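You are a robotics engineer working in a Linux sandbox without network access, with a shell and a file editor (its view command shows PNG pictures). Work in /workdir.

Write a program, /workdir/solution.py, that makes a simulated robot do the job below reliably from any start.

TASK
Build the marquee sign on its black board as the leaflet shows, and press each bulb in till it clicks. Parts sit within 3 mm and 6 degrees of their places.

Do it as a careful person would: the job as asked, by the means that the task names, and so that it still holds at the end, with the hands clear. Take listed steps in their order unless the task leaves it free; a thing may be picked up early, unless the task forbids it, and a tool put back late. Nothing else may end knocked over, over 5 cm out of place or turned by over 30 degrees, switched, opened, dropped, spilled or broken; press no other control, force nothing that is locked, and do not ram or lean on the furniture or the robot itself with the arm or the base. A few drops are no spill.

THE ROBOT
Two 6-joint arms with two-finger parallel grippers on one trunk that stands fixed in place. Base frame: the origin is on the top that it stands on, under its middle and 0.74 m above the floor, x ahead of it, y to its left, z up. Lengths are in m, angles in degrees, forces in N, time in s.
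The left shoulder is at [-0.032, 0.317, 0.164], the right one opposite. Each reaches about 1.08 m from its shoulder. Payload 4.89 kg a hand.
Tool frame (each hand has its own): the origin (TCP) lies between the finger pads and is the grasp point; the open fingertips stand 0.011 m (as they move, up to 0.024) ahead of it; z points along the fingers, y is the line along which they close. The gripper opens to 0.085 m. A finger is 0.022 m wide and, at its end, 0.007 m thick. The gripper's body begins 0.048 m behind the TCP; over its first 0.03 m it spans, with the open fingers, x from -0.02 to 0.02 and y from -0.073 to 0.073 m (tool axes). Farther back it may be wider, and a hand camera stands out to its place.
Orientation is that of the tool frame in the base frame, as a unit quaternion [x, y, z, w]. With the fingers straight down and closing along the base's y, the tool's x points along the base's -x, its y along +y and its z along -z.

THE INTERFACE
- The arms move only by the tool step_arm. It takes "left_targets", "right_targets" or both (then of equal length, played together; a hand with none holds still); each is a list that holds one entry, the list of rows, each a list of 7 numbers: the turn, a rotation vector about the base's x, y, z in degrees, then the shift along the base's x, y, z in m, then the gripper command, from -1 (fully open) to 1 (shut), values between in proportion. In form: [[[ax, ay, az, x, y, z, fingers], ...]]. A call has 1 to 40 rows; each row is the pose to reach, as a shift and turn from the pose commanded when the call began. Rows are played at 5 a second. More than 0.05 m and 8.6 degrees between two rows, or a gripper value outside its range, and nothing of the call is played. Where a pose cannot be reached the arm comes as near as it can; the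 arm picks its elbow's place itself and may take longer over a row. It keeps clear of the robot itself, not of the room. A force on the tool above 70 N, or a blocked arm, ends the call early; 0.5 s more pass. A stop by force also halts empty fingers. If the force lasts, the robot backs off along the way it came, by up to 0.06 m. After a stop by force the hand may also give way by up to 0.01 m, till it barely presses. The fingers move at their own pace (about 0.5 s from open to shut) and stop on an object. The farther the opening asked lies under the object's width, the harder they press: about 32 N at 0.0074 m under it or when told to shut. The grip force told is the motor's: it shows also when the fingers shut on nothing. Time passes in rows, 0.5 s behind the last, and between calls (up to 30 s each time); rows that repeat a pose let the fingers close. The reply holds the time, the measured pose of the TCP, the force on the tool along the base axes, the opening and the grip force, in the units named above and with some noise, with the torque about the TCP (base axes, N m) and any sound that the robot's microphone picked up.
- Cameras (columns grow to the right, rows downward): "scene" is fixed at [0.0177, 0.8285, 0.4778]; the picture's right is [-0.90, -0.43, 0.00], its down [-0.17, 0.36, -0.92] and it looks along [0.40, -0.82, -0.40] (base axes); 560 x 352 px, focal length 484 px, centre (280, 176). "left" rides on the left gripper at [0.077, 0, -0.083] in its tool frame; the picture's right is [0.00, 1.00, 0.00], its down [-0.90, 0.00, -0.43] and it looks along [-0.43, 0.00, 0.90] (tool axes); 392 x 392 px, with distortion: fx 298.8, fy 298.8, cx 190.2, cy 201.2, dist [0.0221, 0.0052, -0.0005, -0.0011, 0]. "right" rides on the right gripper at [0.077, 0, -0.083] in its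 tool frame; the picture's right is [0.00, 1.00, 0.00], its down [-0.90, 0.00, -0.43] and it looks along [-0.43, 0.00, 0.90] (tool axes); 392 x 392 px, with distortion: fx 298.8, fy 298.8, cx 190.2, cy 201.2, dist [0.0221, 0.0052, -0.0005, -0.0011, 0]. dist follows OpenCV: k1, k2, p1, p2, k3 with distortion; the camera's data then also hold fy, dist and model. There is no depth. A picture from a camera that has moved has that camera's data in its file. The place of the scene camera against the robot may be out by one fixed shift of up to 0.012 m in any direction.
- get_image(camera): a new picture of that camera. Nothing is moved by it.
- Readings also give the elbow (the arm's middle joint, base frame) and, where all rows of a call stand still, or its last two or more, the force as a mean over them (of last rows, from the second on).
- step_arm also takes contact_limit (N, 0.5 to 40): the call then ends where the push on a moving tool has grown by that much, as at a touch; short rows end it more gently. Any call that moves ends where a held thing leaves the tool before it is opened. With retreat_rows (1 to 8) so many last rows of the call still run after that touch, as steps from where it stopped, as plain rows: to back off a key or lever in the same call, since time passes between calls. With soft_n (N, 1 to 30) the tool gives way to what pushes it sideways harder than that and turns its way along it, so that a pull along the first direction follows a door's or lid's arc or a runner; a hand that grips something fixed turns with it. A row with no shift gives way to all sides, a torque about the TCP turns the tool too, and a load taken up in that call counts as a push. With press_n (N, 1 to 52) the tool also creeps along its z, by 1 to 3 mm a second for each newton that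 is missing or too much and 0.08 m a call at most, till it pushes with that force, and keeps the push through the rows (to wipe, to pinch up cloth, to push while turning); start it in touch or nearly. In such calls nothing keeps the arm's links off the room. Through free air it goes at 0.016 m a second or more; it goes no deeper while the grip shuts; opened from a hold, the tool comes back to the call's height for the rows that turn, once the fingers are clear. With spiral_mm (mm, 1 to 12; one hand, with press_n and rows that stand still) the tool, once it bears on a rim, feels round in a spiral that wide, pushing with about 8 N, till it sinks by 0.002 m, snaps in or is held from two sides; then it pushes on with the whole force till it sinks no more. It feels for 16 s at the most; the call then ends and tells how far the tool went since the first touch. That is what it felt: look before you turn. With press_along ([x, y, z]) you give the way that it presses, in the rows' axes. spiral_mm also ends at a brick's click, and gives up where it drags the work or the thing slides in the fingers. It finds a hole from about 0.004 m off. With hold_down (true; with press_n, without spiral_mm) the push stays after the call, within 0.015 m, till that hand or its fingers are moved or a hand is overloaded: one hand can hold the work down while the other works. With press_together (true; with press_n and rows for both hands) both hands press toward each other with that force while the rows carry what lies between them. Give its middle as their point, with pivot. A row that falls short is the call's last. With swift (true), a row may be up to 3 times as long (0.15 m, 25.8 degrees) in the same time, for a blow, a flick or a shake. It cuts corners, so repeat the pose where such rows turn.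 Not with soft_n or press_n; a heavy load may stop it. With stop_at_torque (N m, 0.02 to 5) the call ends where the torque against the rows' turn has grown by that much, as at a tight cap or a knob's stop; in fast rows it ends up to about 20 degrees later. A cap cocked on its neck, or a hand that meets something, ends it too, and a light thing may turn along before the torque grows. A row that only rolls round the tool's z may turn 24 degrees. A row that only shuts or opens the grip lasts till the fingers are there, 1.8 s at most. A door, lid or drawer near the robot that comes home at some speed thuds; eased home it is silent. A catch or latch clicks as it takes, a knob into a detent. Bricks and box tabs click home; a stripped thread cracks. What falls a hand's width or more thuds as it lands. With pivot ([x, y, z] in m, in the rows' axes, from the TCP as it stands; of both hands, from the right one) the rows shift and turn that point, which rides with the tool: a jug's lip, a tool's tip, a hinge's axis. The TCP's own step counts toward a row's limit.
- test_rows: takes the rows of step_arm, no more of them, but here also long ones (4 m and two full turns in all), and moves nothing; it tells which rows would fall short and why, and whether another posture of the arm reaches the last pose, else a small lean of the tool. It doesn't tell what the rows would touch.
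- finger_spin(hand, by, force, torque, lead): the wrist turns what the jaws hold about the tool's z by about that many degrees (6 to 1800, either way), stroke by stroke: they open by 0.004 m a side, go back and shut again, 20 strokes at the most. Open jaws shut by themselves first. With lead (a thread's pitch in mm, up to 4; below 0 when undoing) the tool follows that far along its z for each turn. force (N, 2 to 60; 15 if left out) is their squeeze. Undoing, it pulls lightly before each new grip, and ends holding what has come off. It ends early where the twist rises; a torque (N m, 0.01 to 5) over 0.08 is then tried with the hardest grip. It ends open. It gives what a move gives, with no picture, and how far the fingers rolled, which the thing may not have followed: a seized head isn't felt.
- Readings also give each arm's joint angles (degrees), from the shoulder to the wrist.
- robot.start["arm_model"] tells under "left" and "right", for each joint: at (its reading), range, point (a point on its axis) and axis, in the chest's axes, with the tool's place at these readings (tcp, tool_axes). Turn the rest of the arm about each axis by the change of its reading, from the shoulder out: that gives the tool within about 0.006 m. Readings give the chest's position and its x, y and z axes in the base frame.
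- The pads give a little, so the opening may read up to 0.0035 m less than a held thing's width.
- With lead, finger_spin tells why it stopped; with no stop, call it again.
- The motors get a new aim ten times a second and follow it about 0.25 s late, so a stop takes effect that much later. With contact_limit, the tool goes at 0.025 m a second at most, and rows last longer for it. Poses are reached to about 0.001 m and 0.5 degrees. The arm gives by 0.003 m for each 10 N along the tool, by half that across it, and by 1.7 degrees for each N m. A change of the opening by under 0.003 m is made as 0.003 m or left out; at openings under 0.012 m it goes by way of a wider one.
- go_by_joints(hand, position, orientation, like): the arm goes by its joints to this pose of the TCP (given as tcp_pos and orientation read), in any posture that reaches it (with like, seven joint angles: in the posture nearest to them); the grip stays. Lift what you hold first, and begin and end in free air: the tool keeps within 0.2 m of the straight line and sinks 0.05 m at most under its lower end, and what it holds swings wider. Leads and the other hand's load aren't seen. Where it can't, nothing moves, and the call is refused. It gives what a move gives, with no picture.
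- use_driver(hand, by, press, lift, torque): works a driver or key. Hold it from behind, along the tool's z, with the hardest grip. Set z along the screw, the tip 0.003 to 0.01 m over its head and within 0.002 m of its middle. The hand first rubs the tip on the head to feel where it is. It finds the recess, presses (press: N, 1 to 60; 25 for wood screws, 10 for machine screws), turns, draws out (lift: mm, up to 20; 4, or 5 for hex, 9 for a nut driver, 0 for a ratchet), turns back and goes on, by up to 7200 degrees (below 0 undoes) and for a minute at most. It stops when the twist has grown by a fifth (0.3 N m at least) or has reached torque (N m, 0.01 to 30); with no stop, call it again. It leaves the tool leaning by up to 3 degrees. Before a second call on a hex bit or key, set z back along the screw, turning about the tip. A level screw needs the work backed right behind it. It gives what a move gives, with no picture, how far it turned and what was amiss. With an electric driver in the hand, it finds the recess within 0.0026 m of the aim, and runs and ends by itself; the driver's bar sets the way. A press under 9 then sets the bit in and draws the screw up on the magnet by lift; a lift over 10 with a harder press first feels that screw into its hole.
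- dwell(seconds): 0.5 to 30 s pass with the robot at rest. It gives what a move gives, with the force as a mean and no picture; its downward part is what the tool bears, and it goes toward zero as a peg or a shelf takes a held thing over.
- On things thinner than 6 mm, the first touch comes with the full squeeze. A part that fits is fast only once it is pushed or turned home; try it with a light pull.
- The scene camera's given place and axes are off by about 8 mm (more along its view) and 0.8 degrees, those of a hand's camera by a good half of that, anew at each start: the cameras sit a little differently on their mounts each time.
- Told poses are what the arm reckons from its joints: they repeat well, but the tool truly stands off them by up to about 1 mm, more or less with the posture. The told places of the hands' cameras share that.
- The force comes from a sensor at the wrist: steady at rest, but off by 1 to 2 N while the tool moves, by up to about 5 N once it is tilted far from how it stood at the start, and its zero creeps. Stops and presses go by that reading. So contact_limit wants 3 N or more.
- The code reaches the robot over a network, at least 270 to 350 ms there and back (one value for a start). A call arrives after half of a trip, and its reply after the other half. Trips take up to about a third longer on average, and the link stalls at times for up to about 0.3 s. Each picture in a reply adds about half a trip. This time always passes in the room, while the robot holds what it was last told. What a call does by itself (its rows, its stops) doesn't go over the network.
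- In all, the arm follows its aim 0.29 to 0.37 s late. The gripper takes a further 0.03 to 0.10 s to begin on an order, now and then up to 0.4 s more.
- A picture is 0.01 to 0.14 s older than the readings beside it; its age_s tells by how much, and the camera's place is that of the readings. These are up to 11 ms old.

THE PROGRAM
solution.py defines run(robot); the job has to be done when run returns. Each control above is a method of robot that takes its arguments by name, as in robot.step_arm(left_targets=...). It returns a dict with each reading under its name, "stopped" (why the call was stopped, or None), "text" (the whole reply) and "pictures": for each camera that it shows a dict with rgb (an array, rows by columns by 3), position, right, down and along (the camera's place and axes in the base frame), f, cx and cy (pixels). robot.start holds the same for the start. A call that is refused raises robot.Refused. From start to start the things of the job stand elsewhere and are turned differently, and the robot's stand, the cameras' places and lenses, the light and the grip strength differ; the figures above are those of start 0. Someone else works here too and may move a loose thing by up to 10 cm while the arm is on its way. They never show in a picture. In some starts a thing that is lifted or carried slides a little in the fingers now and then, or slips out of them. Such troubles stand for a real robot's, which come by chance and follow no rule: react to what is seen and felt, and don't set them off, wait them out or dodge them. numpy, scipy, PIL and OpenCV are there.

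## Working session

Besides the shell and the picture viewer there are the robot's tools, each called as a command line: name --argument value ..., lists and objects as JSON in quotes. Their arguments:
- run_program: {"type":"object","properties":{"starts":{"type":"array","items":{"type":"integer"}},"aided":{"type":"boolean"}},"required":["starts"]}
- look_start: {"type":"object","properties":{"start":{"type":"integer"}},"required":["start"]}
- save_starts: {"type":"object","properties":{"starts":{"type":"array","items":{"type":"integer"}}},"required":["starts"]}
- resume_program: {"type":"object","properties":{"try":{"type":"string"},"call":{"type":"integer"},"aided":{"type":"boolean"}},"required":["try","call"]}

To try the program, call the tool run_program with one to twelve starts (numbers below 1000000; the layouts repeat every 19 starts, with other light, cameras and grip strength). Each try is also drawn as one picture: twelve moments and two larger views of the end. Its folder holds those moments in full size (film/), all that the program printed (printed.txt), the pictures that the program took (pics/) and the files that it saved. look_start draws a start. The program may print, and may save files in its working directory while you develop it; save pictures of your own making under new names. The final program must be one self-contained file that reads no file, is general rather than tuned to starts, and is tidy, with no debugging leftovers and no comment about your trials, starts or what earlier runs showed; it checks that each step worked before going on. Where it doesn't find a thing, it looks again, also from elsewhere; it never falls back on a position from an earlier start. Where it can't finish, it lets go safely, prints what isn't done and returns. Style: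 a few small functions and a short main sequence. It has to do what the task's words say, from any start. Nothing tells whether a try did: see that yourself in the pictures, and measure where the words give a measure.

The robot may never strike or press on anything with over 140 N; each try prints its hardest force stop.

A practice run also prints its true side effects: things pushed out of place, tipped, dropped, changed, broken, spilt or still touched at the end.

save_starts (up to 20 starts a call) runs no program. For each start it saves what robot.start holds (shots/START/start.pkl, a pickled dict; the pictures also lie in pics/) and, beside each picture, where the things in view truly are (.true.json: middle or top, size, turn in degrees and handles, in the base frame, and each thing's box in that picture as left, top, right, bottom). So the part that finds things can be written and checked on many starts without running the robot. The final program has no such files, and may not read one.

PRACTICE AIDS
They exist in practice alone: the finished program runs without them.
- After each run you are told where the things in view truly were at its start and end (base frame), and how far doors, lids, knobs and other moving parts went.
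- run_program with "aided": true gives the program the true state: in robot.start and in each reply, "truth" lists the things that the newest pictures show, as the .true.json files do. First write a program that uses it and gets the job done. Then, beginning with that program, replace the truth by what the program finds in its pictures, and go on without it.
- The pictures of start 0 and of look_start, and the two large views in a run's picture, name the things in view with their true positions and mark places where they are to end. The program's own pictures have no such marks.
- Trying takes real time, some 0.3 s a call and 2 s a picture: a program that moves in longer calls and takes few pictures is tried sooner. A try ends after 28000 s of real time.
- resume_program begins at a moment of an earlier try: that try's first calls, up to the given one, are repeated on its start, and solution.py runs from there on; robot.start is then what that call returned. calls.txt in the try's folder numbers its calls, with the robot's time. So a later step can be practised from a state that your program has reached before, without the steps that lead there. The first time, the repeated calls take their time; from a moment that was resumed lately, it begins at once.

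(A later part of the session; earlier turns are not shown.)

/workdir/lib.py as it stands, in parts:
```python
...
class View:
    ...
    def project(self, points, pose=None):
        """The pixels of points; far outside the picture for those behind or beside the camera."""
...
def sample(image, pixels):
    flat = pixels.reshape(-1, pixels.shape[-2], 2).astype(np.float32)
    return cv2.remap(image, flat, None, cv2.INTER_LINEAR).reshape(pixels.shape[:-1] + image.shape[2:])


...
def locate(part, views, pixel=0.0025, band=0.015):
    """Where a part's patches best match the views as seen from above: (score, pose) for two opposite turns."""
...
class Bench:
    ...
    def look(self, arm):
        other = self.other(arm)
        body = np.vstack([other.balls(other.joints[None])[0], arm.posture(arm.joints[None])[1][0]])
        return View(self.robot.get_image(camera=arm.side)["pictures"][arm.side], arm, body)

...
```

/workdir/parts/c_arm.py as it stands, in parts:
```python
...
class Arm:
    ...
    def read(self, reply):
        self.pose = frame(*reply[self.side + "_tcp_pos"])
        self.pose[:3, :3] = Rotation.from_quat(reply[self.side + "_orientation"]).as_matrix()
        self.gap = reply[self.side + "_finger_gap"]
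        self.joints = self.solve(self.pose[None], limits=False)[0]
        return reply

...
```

```bash
cd /workdir && cat parts/c_arm.py parts/d_bench.py
```

```text
# ---------------------------------------------------------------- the arms

UPPER_ARM, FOREARM, SIDESTEP, WRIST, HAND = 0.425, 0.392, 0.134, 0.1, 0.242
CAMERA = frame(0.077, 0, -0.083, pitch=-25.5)       # in the tool frame, looking along its z
WIDE = 0.085
NOTHING = np.zeros((0, 4))


def fingertip(gap):
    """How far the fingertips stand ahead of the TCP."""
    return 0.024 - 0.057 + np.sqrt(0.057 ** 2 - (gap / 2 - 0.006) ** 2)


def finger_rings(gap):
    """Points round both fingers in the tool frame, ring by ring from the tips back to the knuckles."""
    rings = ((0, 0.011, 0.007), (0.006, 0.011, 0.007), (0.008, 0.011, 0.013), (0.016, 0.011, 0.013),
             (0.024, 0.011, 0.013), (0.032, 0.012, 0.015), (0.042, 0.014, 0.03), (0.06, 0.02, 0.069 - gap / 2))
    return np.array([[[(x, side * (gap / 2 + y), fingertip(gap) - back)
                       for x in np.linspace(-half, half, 5) for y in (0, thickness)]
                      for back, half, thickness in rings] for side in (-1, 1)])


def hand_balls(gap):
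    """Balls (x, y, z, radius) in the tool frame that cover fingers, gripper body and camera."""
    fingers = finger_rings(gap).reshape(-1, 3)
    body = [(0, y, -0.068, 0.026) for y in np.linspace(-0.052, 0.052, 5)] + [
        (0, 0, -0.115, 0.046), (-0.038, 0, -0.1, 0.03), (0.05, 0, -0.113, 0.018), (0.081, 0, -0.099, 0.032)]
    return np.vstack([np.c_[fingers, np.zeros(len(fingers))], body])


def put_balls(poses, balls):
    points = put(poses, balls[:, :3])
    return np.concatenate([points, np.broadcast_to(balls[:, 3:], points.shape[:-1] + (1,))], -1)


def room_between(balls, others):
    """The least gap between two sets of balls."""
    balls, others = balls[..., :, None, :], others[..., None, :, :]
    return (norm(balls[..., :3] - others[..., :3]) - balls[..., 3] - others[..., 3]).min((-1, -2))


def room_over(balls, blocks):
    """The least gap between balls and blocks that reach down from their tops."""
    room = np.full(balls.shape[:-2], 1.0)
    for pose, half_x, half_y, radius in blocks:
        local = (balls[..., :3] - pose[:3, 3]) @ pose[:3, :3]
        local[..., :2] = np.abs(local[..., :2]) - (half_x, half_y)
        room = np.minimum(room, (norm(np.maximum(local, 0)) - radius - balls[..., 3]).min(-1))
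    return room


class Arm:
    """One arm: its readings, its kinematics with the elbow up, and its moves."""

    def __init__(self, robot, side):
        self.robot, self.side = robot, side
        self.mirror = np.array([1, 1 if side == "right" else -1, 1])
        self.base = np.add(robot.start["arm_model"][side]["point"][0], robot.start["chest position"])
        self.mount, self.cast = np.eye(4), None       # what its camera's place and colours are off by
        self.opening, self.load = WIDE, NOTHING       # the gap asked, and balls round what it holds
        self.read(robot.start)

    def read(self, reply):
        self.pose = frame(*reply[self.side + "_tcp_pos"])
        self.pose[:3, :3] = Rotation.from_quat(reply[self.side + "_orientation"]).as_matrix()
        self.gap = reply[self.side + "_finger_gap"]
        self.joints = self.solve(self.pose[None], limits=False)[0]
        return reply

    def solve(self, poses, limits=True):
        """Pan, lift, bend, wrist slope, lean and roll for tool poses; NaN where out of range."""
        x, z = poses[:, :3, 0] * self.mirror, poses[:, :3, 2] * self.mirror
        wrist = (poses[:, :3, 3] - self.base) * self.mirror - HAND * z
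        with np.errstate(invalid="ignore"):
            pan = np.arctan2(wrist[:, 1], wrist[:, 0]) - np.arcsin(SIDESTEP / norm(wrist[:, :2]))
            pan = np.where(pan < -np.pi, pan + 2 * np.pi, pan)
            ahead = np.c_[np.cos(pan), np.sin(pan), 0 * pan]
            aside = np.cross(UP, ahead)
            link = unit(np.cross(z, aside))
            out, up = ((wrist - WRIST * link) * ahead).sum(1), wrist[:, 2] - WRIST * link[:, 2]
            bend = np.arccos((out ** 2 + up ** 2 - UPPER_ARM ** 2 - FOREARM ** 2) / (2 * UPPER_ARM * FOREARM))
        lift = np.arctan2(out, up) - np.arctan2(FOREARM * np.sin(bend), UPPER_ARM + FOREARM * np.cos(bend))
        joints = np.c_[pan, lift, bend, np.arctan2((link * ahead).sum(1), link[:, 2]), np.arcsin((z * aside).sum(1)),
                       np.arctan2((z * np.cross(x, link)).sum(1), -(link * x).sum(1))]
        if limits:
            inside = (np.degrees(joints) > (-167, -90, 20, -20, -62, -169)) & (
                np.degrees(joints) < (167, 105, 160, 170, 62, 169))
            joints[~inside.all(1)] = np.nan
        return joints

    def posture(self, joints):
        """For joint values, the tool poses and balls that cover the arm's foot, its middle and its wrist."""
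        pan, lift, bend, slope, lean, roll = joints.T[:, :, None]
        ahead = np.c_[np.cos(pan), np.sin(pan), 0 * pan]
        aside = np.cross(UP, ahead)
        elbow = UPPER_ARM * (np.sin(lift) * ahead + np.cos(lift) * UP)
        end = elbow + FOREARM * (np.sin(lift + bend) * ahead + np.cos(lift + bend) * UP)
        link = np.sin(slope) * ahead + np.cos(slope) * UP
        wrist = end + SIDESTEP * aside + WRIST * link
        z = np.cos(lean) * np.cross(aside, link) + np.sin(lean) * aside
        x = -np.cos(roll) * link - np.sin(roll) * np.cross(z, link)
        poses = np.tile(np.eye(4), (len(joints), 1, 1))
        poses[:, :3] = np.stack([x * self.mirror, np.cross(z * self.mirror, x * self.mirror), z * self.mirror,
                                 (wrist + HAND * z) * self.mirror + self.base], -1)

        def tubes(*links):
            return np.concatenate([np.dstack([np.linspace(a, b, count, axis=1) * self.mirror + self.base,
                                              np.full((len(joints), count), radius)])
                                   for a, b, radius, count in links], axis=1)

        foot = tubes((0 * ahead - 0.13 * UP, 0 * ahead + 0.02 * UP, 0.064, 5), (0.04 * aside, 0.158 * aside, 0.062, 4),
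                     (0.138 * aside, elbow + 0.138 * aside, 0.053, 12))
        middle = tubes((elbow + 0.147 * aside, elbow + 0.02 * aside, 0.06, 4), (elbow, end, 0.046, 11))
        hand = tubes((end - 0.013 * aside, end + SIDESTEP * aside, 0.043, 5), (wrist - 0.11 * link, wrist, 0.043, 4),
                     (wrist - 0.02 * z, wrist + 0.1 * z, 0.043, 4))
        return poses, foot, middle, hand

    def balls(self, joints):
        """Balls that cover the whole arm with its gripper and load."""
        poses, *links = self.posture(joints)
        rough = np.vstack([hand_balls(WIDE)[-9:], [(0, y, -0.005, 0.035) for y in (-0.03, 0.03)], self.load])
        return np.concatenate([*links, put_balls(poses, rough)], axis=1)

    def room(self, poses, gap, blocks, load=NOTHING):
        """For tool poses, the gap that is left to the blocks and to the arm itself; -1 where out of reach."""
        joints = self.solve(poses)
        room, fine = np.full(len(poses), -1.0), ~np.isnan(joints[:, 0])
        _, foot, middle, wrist = self.posture(joints[fine])
        hand = put_balls(poses[fine], np.vstack([hand_balls(gap), load]))
        rough = np.concatenate([hand[:, :160:7], hand[:, 160:]], axis=1)
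        own = np.minimum(room_between(np.concatenate([wrist, rough], 1), foot), room_between(rough, middle))
        room[fine] = np.minimum(room_over(np.concatenate([hand, wrist, middle], 1), blocks), own - 0.012)
        return room

    def follow(self, poses, opening=None, **options):
        """Go through tool poses, and stop where a call is stopped. Gives the last reply."""
        self.opening = self.opening if opening is None else opening
        fingers = float(np.clip(1 - 2 * self.opening / WIDE, -1, 1))
        for first in range(0, len(poses), 24):
            steps = [between(self.pose, pose) for pose in poses[first:first + 24]]
            rows = [[*map(float, turn), *map(float, shift), fingers] for shift, turn in steps]
            reply = self.read(self.robot.step_arm(**{self.side + "_targets": [rows + rows[-1:]]}, **options))
            if reply["stopped"]:
                break
        return reply

    def go(self, goal, opening=None, **options):
        return self.follow(line(self.pose, goal), opening, **options)

    def set_fingers(self, opening):
        return self.follow([self.pose] * 3, opening)


# ---------------------------------------------------------------- the bench: what is where, and how to get there

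FIXED = [(frame(), 9.0, 9.0, 0.0), (frame(z=1.5), 0.0, 0.0, 0.07)]      # the table and the robot's mast
LOOKOUTS = [(0.38, 0.3), (0.4, 0.0), (0.38, -0.3), (0.22, 0.15), (0.22, -0.15), (0.55, 0.15), (0.55, -0.15),
            (0.3, 0.55), (0.3, -0.55), (0.6, 0.45), (0.6, -0.45)]


class Bench:
    def __init__(self, robot):
        self.robot = robot
        self.arms = [Arm(robot, "left"), Arm(robot, "right")]
        self.active = self.arms[0]
        self.board, self.rack, self.leaflet = make_board(), make_rack(), Leaflet()
        self.letters = [make_letter(colour) for colour in PLACES]
        self.bulbs = []           # those that are not in the sign yet
        self.mounted = []         # the letters on the board
        self.filled = []          # the posts with a bulb

    def other(self, arm):
        return self.arms[arm is self.arms[0]]

    def seat(self, post):
        """The pose of a bulb that is home in a post."""
        return self.board.pose @ frame(*POSTS[post] + COLLAR * UP)

    def blocks(self, but=None):
        """Everything that is in the way; until the leaflet is found, all that is as low as it."""
        if self.leaflet.pose is None:
            return FIXED + [(frame(z=0.28), 9.0, 9.0, 0.0)]
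        loose = [letter for letter in self.letters if letter not in self.mounted]
        things = [self.leaflet, self.board, self.rack, *loose, *self.bulbs]
        blocks = FIXED + [block for thing in things if thing is not but and thing.pose is not None
                          for block in thing.blocks()]
        blocks += [(frame(*arm.base[:2]), 0.0, 0.0, 0.078) for arm in self.arms]
        if self.board.pose is not None:
            blocks += [(self.board.pose @ frame(PLACES[letter.name], 0, PLATE), 0.0475, 0.0625, 0.0)
                       for letter in self.mounted if letter is not but]
            bare = range(4 * len(self.mounted) + 4 * (but in loose), len(POSTS))
            blocks += [(self.board.pose @ frame(*POSTS[post]), 0.007, 0.007, 0.0) for post in bare]
            blocks += [(self.seat(post), 0.0, 0.0, GLOBE) for post in self.filled]
        return blocks

    def route(self, arm, goal, others, below=0.0):
        """A free way up, across and down to a tool pose, or None. The hand may then sink by below."""
        blocks = self.blocks()
        for height in (0.0, 0.11, 0.15, 0.2, 0.26, 0.33, 0.4):
            first, last = (raised(pose, max(height - pose[2, 3], 0)) for pose in (arm.pose, goal))
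            ends = np.array([arm.solve(first[None], limits=False)[0], arm.solve(last[None])[0]])
            if np.isnan(ends).any():
                continue
            fine = arm.posture(np.linspace(*ends, 200))[0]
            across = [first]
            for pose, following in zip(fine, fine[1:]):
                if not close_to(across[-1], following, 0.04, 7.0):
                    across.append(pose)
            across = np.array(across[1:] + [last])
            if arm.room(across, max(arm.opening, arm.gap), blocks, arm.load).min() < 0.012:
                continue
            way = np.concatenate([line(arm.pose, first), across, line(last, goal)])
            joints = arm.solve(np.array([*way, raised(goal, -below)]), limits=False)
            if (room_between(arm.balls(joints), others) > 0.025).all():
                return way
        return None

    def rests(self, arm):
        """Poses in which an arm waits, turned further and further out of the other's way."""
        return arm.posture(np.radians([(pan, -8, 100, 90, 0, 0) for pan in (-25, -70, 0, -115, -160)]))[0]

    def travel(self, arm, goal, opening=None, below=0.0):
        """Take a hand to a pose, after making the other arm give way if need be."""
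        other = self.other(arm)
        for rest in (None, *self.rests(other)):
            joints = other.joints[None] if rest is None else other.solve(rest[None])
            way = self.route(arm, goal, other.balls(joints)[0], below)
            if way is not None and rest is not None:
                retreat = self.route(other, rest, arm.balls(arm.joints[None])[0])
                way = None if retreat is None or other.follow(retreat)["stopped"] else way
            if way is not None:
                self.active = arm
                if arm.follow(way, opening)["stopped"] or not close_to(arm.pose, goal, 0.005, 3):
                    raise Retry("the arm did not get there")
                return
        raise Retry("there is no free way")

    def look(self, arm):
        other = self.other(arm)
        body = np.vstack([other.balls(other.joints[None])[0], arm.posture(arm.joints[None])[1][0]])
        return View(self.robot.get_image(camera=arm.side)["pictures"][arm.side], arm, body)

    def look_at(self, point, distance, arms=None, lean=0, yaw=None):
        """Look at a point from above, with the empty hand that gets there most easily."""
        options, blocks = [], self.blocks()
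        turns = [(y, p) for y in range(0, 360, 20) for p in (lean, lean + 12, lean - 12, lean + 25)]
        cameras = np.array([frame(*point, y, -p) @ DOWN @ frame(z=-distance) for y, p in turns])
        tools = cameras @ inverse(CAMERA)
        sights = put_balls(cameras, np.array([(0, 0, z, 0.02) for z in np.linspace(0.05, distance, 8)]))
        for arm in arms or [arm for arm in self.arms if not len(arm.load)]:
            joints = arm.solve(tools)
            free = (arm.room(tools, WIDE, blocks) > 0.015) & (room_between(sights, arm.posture(joints)[1]) > 0)
            for (y, p), tool, q in zip(np.array(turns)[free], tools[free], joints[free]):
                wish = 0 if yaw is None else abs((y - yaw + 180) % 360 - 180) / 10
                effort = np.abs(q - arm.joints).max() + 4 * abs(norm(point[:2] - arm.base[:2]) - 0.4)
                options.append((wish + abs(p - lean) / 8 + effort + (arm is not self.active), arm, tool))
        for _, arm, tool in sorted(options, key=lambda option: option[0])[:4]:
            try:
                self.travel(arm, tool, WIDE)
                return self.look(arm)
            except Retry:
                continue
        raise Retry("there is no place to look from")

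    def lookouts(self, distance, near=None):
        """Views of the whole table, one after the other, beginning near a point."""
        spots = LOOKOUTS if near is None else [near[:2], *sorted(LOOKOUTS, key=lambda s: norm(s - near[:2]))]
        for spot in spots:
            try:
                yield self.look_at(np.array([*spot, 0.02]), distance, yaw=0 if near is None else None)
            except Retry:
                continue

    def find(self, part, views=()):
        """Find a part in the views given, else in new ones from more and more places."""
        views = list(views)
        more = self.lookouts(0.42, None if part.pose is None else part.pose[:3, 3])
        pose = recognise(part, views) if views else None
        while pose is None:
            views.append(next(more, None))
            if views[-1] is None:
                raise GiveUp(f"the {part.name} is not to be found")
            pose = recognise(part, views[-1:])
            pose = recognise(part, views) if pose is None and len(views) > 1 else pose
        part.pose = pose

    def level(self, point):
        """The height of what a bulb would lie on there."""
        def on(part):
            return part.patches[0].distance(put(inverse(part.pose), point[None]))[0] < 0
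        return max([0.0] + [part.pose[2, 3] for part in (self.board, self.rack, *self.letters) if on(part)])

    def spot_bulbs(self, view):
        """Bring the list of bulbs up to date with what a view shows."""
        seen = standing_bulbs(view, self.rack.pose)
        upright = [bulb.pose for bulb in seen] + [self.seat(post) for post in self.filled]
        collars = view.project(np.array([pose[:3, 3] - 0.015 * UP for pose in upright] + [10 * UP]))
        for pixel in collar_spots(view):
            point = view.on_level(pixel, PLATE + 0.011)
            if norm(collars - pixel).min() / view.focal[0] * norm(point - view.pose[:3, 3]) > 0.016:
                share, bulb = lying_bulb(view, view.on_level(pixel, self.level(point) + 0.011))
                if share > 0.55 and all(norm(bulb.pose[:3, 3] - b.pose[:3, 3]) > 0.018 for b in seen):
                    seen.append(bulb)
        for old in self.bulbs:
            same = [bulb for bulb in seen if norm(bulb.pose[:3, 3] - old.pose[:3, 3]) < 0.018]
            for bulb in same:
                bulb.tries = old.tries
            _, share, count = fit(old, old.pose, [view], reaches=(3, 2))
            if not same and (count < 45 or share > 0.35):
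                seen.append(old)
        self.bulbs = seen


def calibrate(bench, arm):
    """Find how a hand's camera really sits on its mount, from views of the board from several sides."""
    board, facing = bench.board, np.degrees(np.arctan2(*(bench.board.pose[:2, 3] - arm.base[:2])[::-1]))
    sightings = []
    for turn, lean, distance in ((0, 0, 0.33), (80, 20, 0.25), (0, 38, 0.24), (-80, 20, 0.25), (-40, 5, 0.3)):
        view = bench.look_at(board.pose[:3, 3], distance, [arm], lean, facing + turn)
        pose = recognise(board, [view], play=np.array([0.01, 0.01, 0.01, 0.02, 0.02, 0.05]))
        if pose is not None:
            sightings = [s for s in sightings if close_to(pose, s[1], 0.035, 4)] + [(view, pose)]
        if len(sightings) == 4:
            break
    if len(sightings) < 3:
        raise Retry("the board did not show well enough")
    start = offset([*sightings[-1][1][:2, 3], PLATE, 0, 0, np.arctan2(*sightings[-1][1][1::-1, 0])])

    def misses(x):
        posts = put(start @ offset([*x[6:8], 0, 0, 0, x[8]]), POSTS)
        return np.concatenate([x[:6] / 0.02] + [(view.project(posts, view.told @ offset(x[:6]))
                               - view.project(put(pose, POSTS)))[view.shows(posts)].ravel()
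                               for view, pose in sightings])

    best = least_squares(misses, np.zeros(9), x_scale=0.01, loss="soft_l1", f_scale=0.5)
    if np.std(best.fun) > 1.0:
        raise Retry("the views of the board disagree")
    arm.mount, board.pose = offset(best.x[:6]), start @ offset([*best.x[6:8], 0, 0, 0, best.x[8]])
    return [view for view, _ in sightings]


def survey(bench):
    """Find the leaflet and the board, set both cameras right, then find the letters, the rack and the bulbs."""
    for arm in bench.arms:
        arm.go(raised(arm.pose, 0.37 - arm.pose[2, 3]))
    views = [view for _, view in zip(range(3), bench.lookouts(0.46))]
    for part in (bench.board, bench.leaflet):
        bench.find(part, views)
    for arm in (bench.active, bench.other(bench.active)):
        attempt(lambda: calibrate(bench, arm), 3, lambda: bench.find(bench.board))
    for part in (bench.leaflet, bench.rack, *bench.letters):
        bench.find(part, views)
    for view in views:
        bench.spot_bulbs(view)


def attempt(step, times, recover):
    """Do a step, and after a failure recover and do it again."""
    for _ in range(times):
        try:
            return step()
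        except Retry as trouble:
            print("Trying again:", trouble)
            last = trouble
            recover()
    raise GiveUp(str(last))
```

```bash
cd /workdir && cat parts/e_test.py parts/z_dev.py tmp/t1.py tmp/mv.py
```

```text
def run(robot):
    bench = Bench(robot)
    survey(bench)
    for x in (-0.09,0.09):
        for y in (-0.08,0.08):
            bench.spot_bulbs(bench.look_at(put(bench.rack.pose,np.array([[x,y,0]]))[0],0.28))
    for l in bench.letters:
        v=bench.look_at(l.pose[:3,3],0.2)
    report(bench)


# ---- development wrapper
import pickle, time, traceback
class _Rec:
    def __init__(s, robot):
        s._r=robot; s.start=robot.start; s.Refused=robot.Refused; s.log=[]; s.truth={}
    def __getattr__(s, name):
        def f(**kw):
            rep=getattr(s._r,name)(**kw); s.log.append((name,kw,rep)); return rep
        return f
def report(bench):
    np.set_printoptions(precision=4,suppress=True,linewidth=160)
    for a in bench.arms: print(a.side,'mount',a.mount[:3,3],Rotation.from_matrix(a.mount[:3,:3]).as_rotvec(degrees=True))
    print('bulbs',len(bench.bulbs))
_run=run
def run(robot):
    r=_Rec(robot); t=time.process_time()
    try: _run(r)
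    except Exception: traceback.print_exc(); print(traceback.format_exc()[-600:])
    finally:
        pickle.dump((r.start,r.log),open('log.pkl','wb')); print('cpu',round(time.process_time()-t),'calls',len(r.log),'pics',sum(l[0]=='get_image' for l in r.log))
import sys,pickle,time; sys.path.insert(0,'.')
from lib import *
np.set_printoptions(precision=4,suppress=True,linewidth=160)
class R: pass
r=R(); r.start=pickle.load(open('shots/11/start.pkl','rb'))
t=time.time(); b=Bench(r); print('init',time.time()-t)
for a in b.arms:
    print(np.degrees(a.joints), r.start[a.side+'_joint angles']); print(np.abs(a.posture(a.joints[None])[0][0]-a.pose).max())
    print(b.rests(a)[:,:3,3])
V=pickle.load(open('runs/003_start11/views.pkl','rb')); x=np.load('tmp/cal11.npy')
def view(i):
    side,p=list(V[i]['pictures'].items())[0]; a=b.arms[side=='right']; a.mount=offset(x[:6] if side=='left' else x[6:12])
    T=np.eye(4); T[:3]=np.array([p[k] for k in ("right","down","along","position")]).T
    a.pose=T@frame(yaw=-90)@inverse(CAMERA); return View(p,a,NOTHING)
def show(n,p): print(n,None if p is None else (p[:3,3],Rotation.from_matrix(p[:3,:3]).as_euler('ZYX',degrees=True)))
for part,i in ((b.board,0),(b.board,6),(b.leaflet,0),(b.letters[0],11),(b.letters[0],12),(b.letters[2],13),(b.letters[2],14),(b.rack,15)):
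    t=time.time(); v=view(i); l=locate(part,[v]); print([round(s,2) for s,_ in l],time.time()-t, [fit(part,p,[v])[1:] for _,p in l] if part.details else '')
    part.pose=recognise(part,[v]); show(part.name,part.pose)
b.letters[1].pose=frame(0.221,0.348,0.03)
for i in (15,19,20,21,22):
    t=time.time(); b.bulbs=[]; b.spot_bulbs(view(i)); print(i,time.time()-t)
    for u in b.bulbs: print('  ',u.upright,u.pose[:3,3]-0.0087*u.pose[:3,2],np.degrees(np.arctan2(u.pose[1,2],u.pose[0,2])).round(),fit(u,u.pose,[view(i)],reaches=(2,))[1:])
import pickle, numpy as np, cv2, sys
v=pickle.load(open(sys.argv[1],'rb'))
ims=[list(r['pictures'].values())[0]['rgb'] for r in v]
a,b=int(sys.argv[2]),int(sys.argv[3]); sc=float(sys.argv[4]); nc=int(sys.argv[5])
ims=[cv2.resize(i,None,fx=sc,fy=sc,interpolation=cv2.INTER_CUBIC) for i in ims[a:b]]
if len(sys.argv)>6: ims=[i[::-1,::-1] for i in ims]
while len(ims)%nc: ims.append(ims[0]*0)
cv2.imwrite('tmp/v.png',np.vstack([np.hstack(ims[i:i+nc]) for i in range(0,len(ims),nc)])[:,:,::-1])
```

```bash
cd /workdir && cat > build.sh <<'EOF'
#!/bin/bash
cd /workdir
cat parts/a_geom.py parts/b_vision.py parts/c_arm.py parts/d_bench.py > lib.py
cat lib.py parts/${1:-e_job.py} parts/z_dev.py > solution.py
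python3 -c "import ast;ast.parse(open('solution.py').read())" && wc -l solution.py
EOF
chmod +x build.sh; ./build.sh e_test.py
```

```text
827 solution.py
```

run_program --starts '[0,5]' --aided true

```text
start 0: the program ran to its end; ended at 249 s after 37 calls; force stops 0; side effects: none; picture: runs/005_start0/film.png
truly, at the start (base frame, m): marquee board middle [0.279, -0.029, 0.019], turned -123.0 degrees; marquee letter middle [0.43, 0.253, 0.021], turned -92.0 degrees; marquee letter middle [0.2, 0.309, 0.019], turned -15.0 degrees; marquee letter middle [0.505, 0.388, 0.021], turned 72.0 degrees; globe bulb middle [0.245, -0.274, 0.027], turned -89.0 degrees; globe bulb middle [0.246, -0.332, 0.027], turned -89.0 degrees; globe bulb middle [0.246, -0.39, 0.027], turned -89.0 degrees; globe bulb middle [0.303, -0.273, 0.027], turned -89.0 degrees; globe bulb middle [0.304, -0.331, 0.027], turned -89.0 degrees; globe bulb middle [0.304, -0.389, 0.027], turned -89.0 degrees; globe bulb middle [0.361, -0.273, 0.027], turned -89.0 degrees; globe bulb middle [0.362, -0.331, 0.027], turned -89.0 degrees; globe bulb middle [0.362, -0.389, 0.027], turned -89.0 degrees; globe bulb middle [0.419, -0.272, 0.027], turned -89.0 degrees; globe bulb middle [0.487, -0.249, 0.011], turned -167.0 degrees; globe bulb middle [0.42, -0.388, 0.027], turned -89.0 degrees
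truly, at the end (base frame, m): marquee board middle [0.279, -0.029, 0.019], turned -123.0 degrees; marquee letter middle [0.43, 0.253, 0.021], turned -92.0 degrees; marquee letter middle [0.2, 0.309, 0.019], turned -15.0 degrees; marquee letter middle [0.505, 0.388, 0.021], turned 72.0 degrees; globe bulb middle [0.303, -0.273, 0.027], turned -89.0 degrees; globe bulb middle [0.361, -0.273, 0.027], turned -89.0 degrees; globe bulb middle [0.362, -0.331, 0.027], turned -89.0 degrees; globe bulb middle [0.362, -0.389, 0.027], turned -89.0 degrees; globe bulb middle [0.419, -0.272, 0.027], turned -89.0 degrees; globe bulb middle [0.487, -0.249, 0.011], turned -167.0 degrees; globe bulb middle [0.42, -0.388, 0.027], turned -89.0 degrees; marquee parts board middle [0.355, 0.319, 0.006], turned -92.0 degrees; marquee fittings board middle [0.332, -0.332, 0.009], turned -89.0 degrees
Traceback (most recent call last):
  File "solution.py", line 824, in run
    try: _run(r)
         ~~~~^^^
  File "solution.py", line 799, in run
    survey(bench)
    ~~~~~~^^^^^^^
  File "solution.py", line 776, in survey
    bench.find(part, views)
    ~~~~~~~~~~^^^^^^^^^^^^^
  File "solution.py", line 710, in find
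    raise GiveUp(f"the {part.name} is not to be found")
<run_path>.GiveUp: the leaflet is not to be found
Traceback (most recent call last):
  File "solution.py", line 824, in run
    try: _run(r)
         ~~~~^^^
  File "solution.py", line 799, in run
    survey(bench)
    ~~~~~~^^^^^^^
  File "solution.py", line 776, in survey
    bench.find(part, views)
    ~~~~~~~~~~^^^^^^^^^^^^^
  File "solution.py", line 710, in find
    raise GiveUp(f"the {part.name} is not to be found")
<run_path>.GiveUp: the leaflet is not to be found

cpu 189 calls 37 pics 16

start 5: the program ran to its end; ended at 67 s after 19 calls; force stops 0; side effects: none; picture: runs/005_start5/film.png
truly, at the start (base frame, m): marquee board middle [0.269, 0.092, 0.019], turned 164.0 degrees; marquee letter middle [0.396, 0.324, 0.021], turned -89.0 degrees; marquee letter middle [0.242, 0.322, 0.021], turned -89.0 degrees; marquee letter middle [0.442, 0.511, 0.018], turned -119.0 degrees; globe bulb middle [0.264, -0.176, 0.027], turned -90.0 degrees; globe bulb middle [0.264, -0.292, 0.027], turned -90.0 degrees; globe bulb middle [0.259, -0.119, 0.011], turned -174.0 degrees; globe bulb middle [0.322, -0.234, 0.027], turned -90.0 degrees; globe bulb middle [0.322, -0.292, 0.027], turned -90.0 degrees; globe bulb middle [0.488, -0.182, 0.011], turned -11.0 degrees; globe bulb middle [0.483, -0.272, 0.011], turned 170.0 degrees; globe bulb middle [0.38, -0.292, 0.027], turned -90.0 degrees; globe bulb middle [0.464, -0.08, 0.011], turned 1.0 degrees; globe bulb middle [0.496, -0.305, 0.011], turned -21.0 degrees; marquee leaflet middle [0.614, 0.068, 0.133], turned -88.0 degrees; marquee fittings board middle [0.351, -0.234, 0.009], turned -90.0 degrees
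truly, at the end (base frame, m): marquee board middle [0.269, 0.092, 0.019], turned 164.0 degrees; marquee letter middle [0.396, 0.324, 0.021], turned -89.0 degrees; marquee letter middle [0.242, 0.322, 0.021], turned -89.0 degrees; marquee letter middle [0.442, 0.511, 0.018], turned -119.0 degrees; globe bulb middle [0.264, -0.176, 0.027], turned -90.0 degrees; globe bulb middle [0.211, -0.146, 0.011], turned 126.0 degrees; globe bulb middle [0.264, -0.292, 0.027], turned -90.0 degrees; globe bulb middle [0.259, -0.119, 0.011], turned -174.0 degrees; globe bulb middle [0.322, -0.234, 0.027], turned -90.0 degrees; globe bulb middle [0.322, -0.292, 0.027], turned -90.0 degrees; globe bulb middle [0.488, -0.182, 0.011], turned -11.0 degrees; globe bulb middle [0.483, -0.272, 0.011], turned 170.0 degrees; globe bulb middle [0.38, -0.292, 0.027], turned -90.0 degrees; globe bulb middle [0.464, -0.08, 0.011], turned 1.0 degrees; globe bulb middle [0.368, -0.124, 0.011], turned 87.0 degrees; globe bulb middle [0.496, -0.305, 0.011], turned -21.0 degrees
   attempt(lambda: calibrate(bench, arm), 3, lambda: bench.find(bench.board))
                    ~~~~~~~~~^^^^^^^^^^^^
  File "solution.py", line 763, in calibrate
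    best = least_squares(misses, np.zeros(9), x_scale=0.01, loss="soft_l1", f_scale=0.5)
    return func(*args, **kwargs)
    result = trf(vector_fun.fun, vector_fun.jac, x0, f0, J0, lb, ub, ftol, xtol,
                 gtol, max_nfev, x_scale, loss_function, tr_solver,
                 tr_options.copy(), verbose, callback=callback_wrapped)
    return trf_no_bounds(
        fun, jac, x0, f0, J0, ftol, xtol, gtol, max_nfev, x_scale,
        loss_function, tr_solver, tr_options, verbose, callback=callback)
    cost_new = loss_function(f_new, cost_only=True)
    loss(z, rho, cost_only=cost_only)
    ~~~~^^^^^^^^^^^^^^^^^^^^^^^^^^^^^
    rho[0] = 2 * (t**0.5 - 1)
    ~~~^^^
ValueError: could not broadcast input array from shape (92,) into shape (94,)
25, in trf_no_bounds
    cost_new = loss_function(f_new, cost_only=True)
    loss(z, rho, cost_only=cost_only)
    ~~~~^^^^^^^^^^^^^^^^^^^^^^^^^^^^^
    rho[0] = 2 * (t**0.5 - 1)
    ~~~^^^
ValueError: could not broadcast input array from shape (92,) into shape (94,)

cpu 28 calls 19 pics 8
```

```bash
cd /workdir && cat > tmp/rl.py <<'EOF'
"""helpers for reading logs"""
import sys,pickle,time,glob,json; sys.path.insert(0,'/workdir')
import numpy as np, cv2
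np.set_printoptions(precision=4,suppress=True,linewidth=170)
def load(run):
    d=glob.glob(f'/workdir/runs/{run}*')[0]
    return pickle.load(open(d+'/log.pkl','rb'))
def pics(log):
    return [(i,kw['camera'],rep['pictures'][kw['camera']]) for i,(n,kw,rep) in enumerate(log) if n=='get_image']
def montage(ims,nc=4,sc=1.0,out='/workdir/tmp/v.png',labels=None):
    ims=[np.ascontiguousarray(cv2.resize(np.clip(i,0,255).astype(np.uint8),None,fx=sc,fy=sc,interpolation=cv2.INTER_AREA if sc<1 else cv2.INTER_CUBIC)) for i in ims]
    if labels:
        for im,l in zip(ims,labels): cv2.putText(im,str(l),(3,14),0,0.5,(255,0,0),1)
    while len(ims)%nc: ims.append(ims[0]*0)
    cv2.imwrite(out,np.vstack([np.hstack(ims[i:i+nc]) for i in range(0,len(ims),nc)])[:,:,::-1])
if __name__=='__main__':
    st,log=load(sys.argv[1]); P=pics(log); a,b=int(sys.argv[2]),int(sys.argv[3])
    P=P[a:b]; montage([p['rgb'] for _,_,p in P],int(sys.argv[5]),float(sys.argv[4]),labels=[f'{a+k}:c{i}{c[0]}' for k,(i,c,_) in enumerate(P)])
EOF
python3 tmp/rl.py 005_start0 0 16 0.8 4
```

```text
(no output)
```

View /workdir/tmp/v.png

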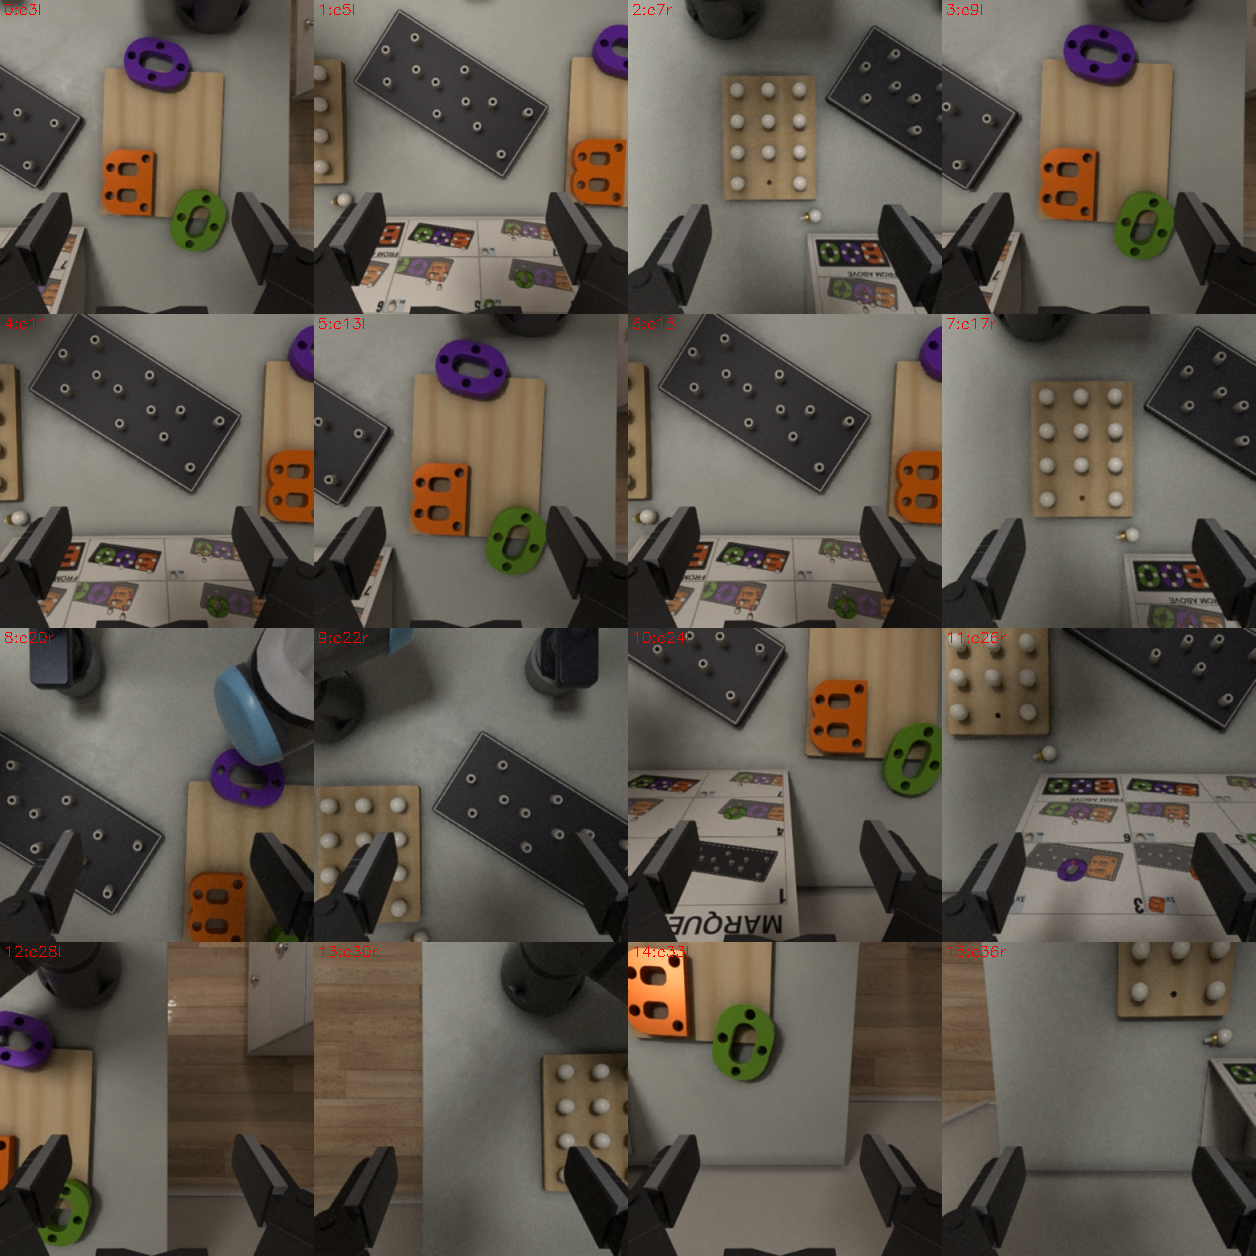

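```bash
cd /workdir && cat >> tmp/rl.py <<'EOF'
def views(run,lib=None):
    import lib as L
    st,log=load(run)
    class R: pass
    r=R(); r.start=st; b=L.Bench(r); V=[]
    for i,(n,kw,rep) in enumerate(log):
        if n=='get_image':
            a=b.arms[kw['camera']=='right']; r.get_image=lambda camera,rep=rep: rep
            v=b.look(a); v.call=i; v.truth=rep.get('truth'); V.append(v)
        elif 'left_tcp_pos' in rep:
            for a in b.arms: a.read(rep)
    return b,V
def show(n,p):
    from scipy.spatial.transform import Rotation
    print(n,None if p is None else (p[:3,3],Rotation.from_matrix(p[:3,:3]).as_euler('ZYX',degrees=True).round(1)))
EOF
cat > tmp/t2.py <<'EOF'
from rl import *
from lib import *
b,V=views('005_start0')
for vs in ([0,1,2],[1],[4],[11],[0],[2]):
    t=time.time(); l=locate(b.leaflet,[V[i] for i in vs]); print(vs,round(l[0][0],2),round(l[1][0],2),time.time()-t); show('',l[0][1])
print([ (t['name'] if 'name' in t else t) for t in V[1].truth][:30]); print([t for t in V[1].truth if 'leaflet' in str(t)])
xs,ys=np.arange(0.4,0.75,0.0005),np.arange(-0.3,0.3,0.0005)
ims=[]
for i in (1,4,11):
    table=np.dstack([*np.meshgrid(xs,ys),np.full((len(ys),len(xs)),0.041)])
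    ims.append(sample(V[i].rgb,V[i].project(table))*1.3)
montage(ims,3,0.7)
EOF
cd tmp && python3 t2.py
```

```text
[0, 1, 2] 0.36 0.21 6.441754579544067
 (array([ 0.505 , -0.0425,  0.041 ]), array([0., 0., 0.]))
[1] 0.31 0.2 6.33810019493103
 (array([ 0.5075, -0.0425,  0.041 ]), array([-3.,  0.,  0.]))
[4] 0.32 0.19 5.95523738861084
 (array([ 0.5075, -0.0425,  0.041 ]), array([-3.,  0.,  0.]))
[11] 0.36 0.19 7.334094524383545
 (array([ 0.5175, -0.0375,  0.041 ]), array([0., 0., 0.]))
[0] 0.21 0.18 6.280386924743652
 (array([0.23  , 0.3775, 0.041 ]), array([-135.,    0.,    0.]))
[2] 0.15 0.15 5.5049729347229
 (array([0.3125, 0.03  , 0.041 ]), array([-87.,   0.,   0.]))
['marquee board', 'marquee letter', 'marquee letter', 'marquee letter', 'globe bulb', 'globe bulb', 'globe bulb', 'globe bulb', 'globe bulb', 'globe bulb', 'globe bulb', 'globe bulb', 'globe bulb', 'globe bulb', 'globe bulb', 'globe bulb']
[]
```

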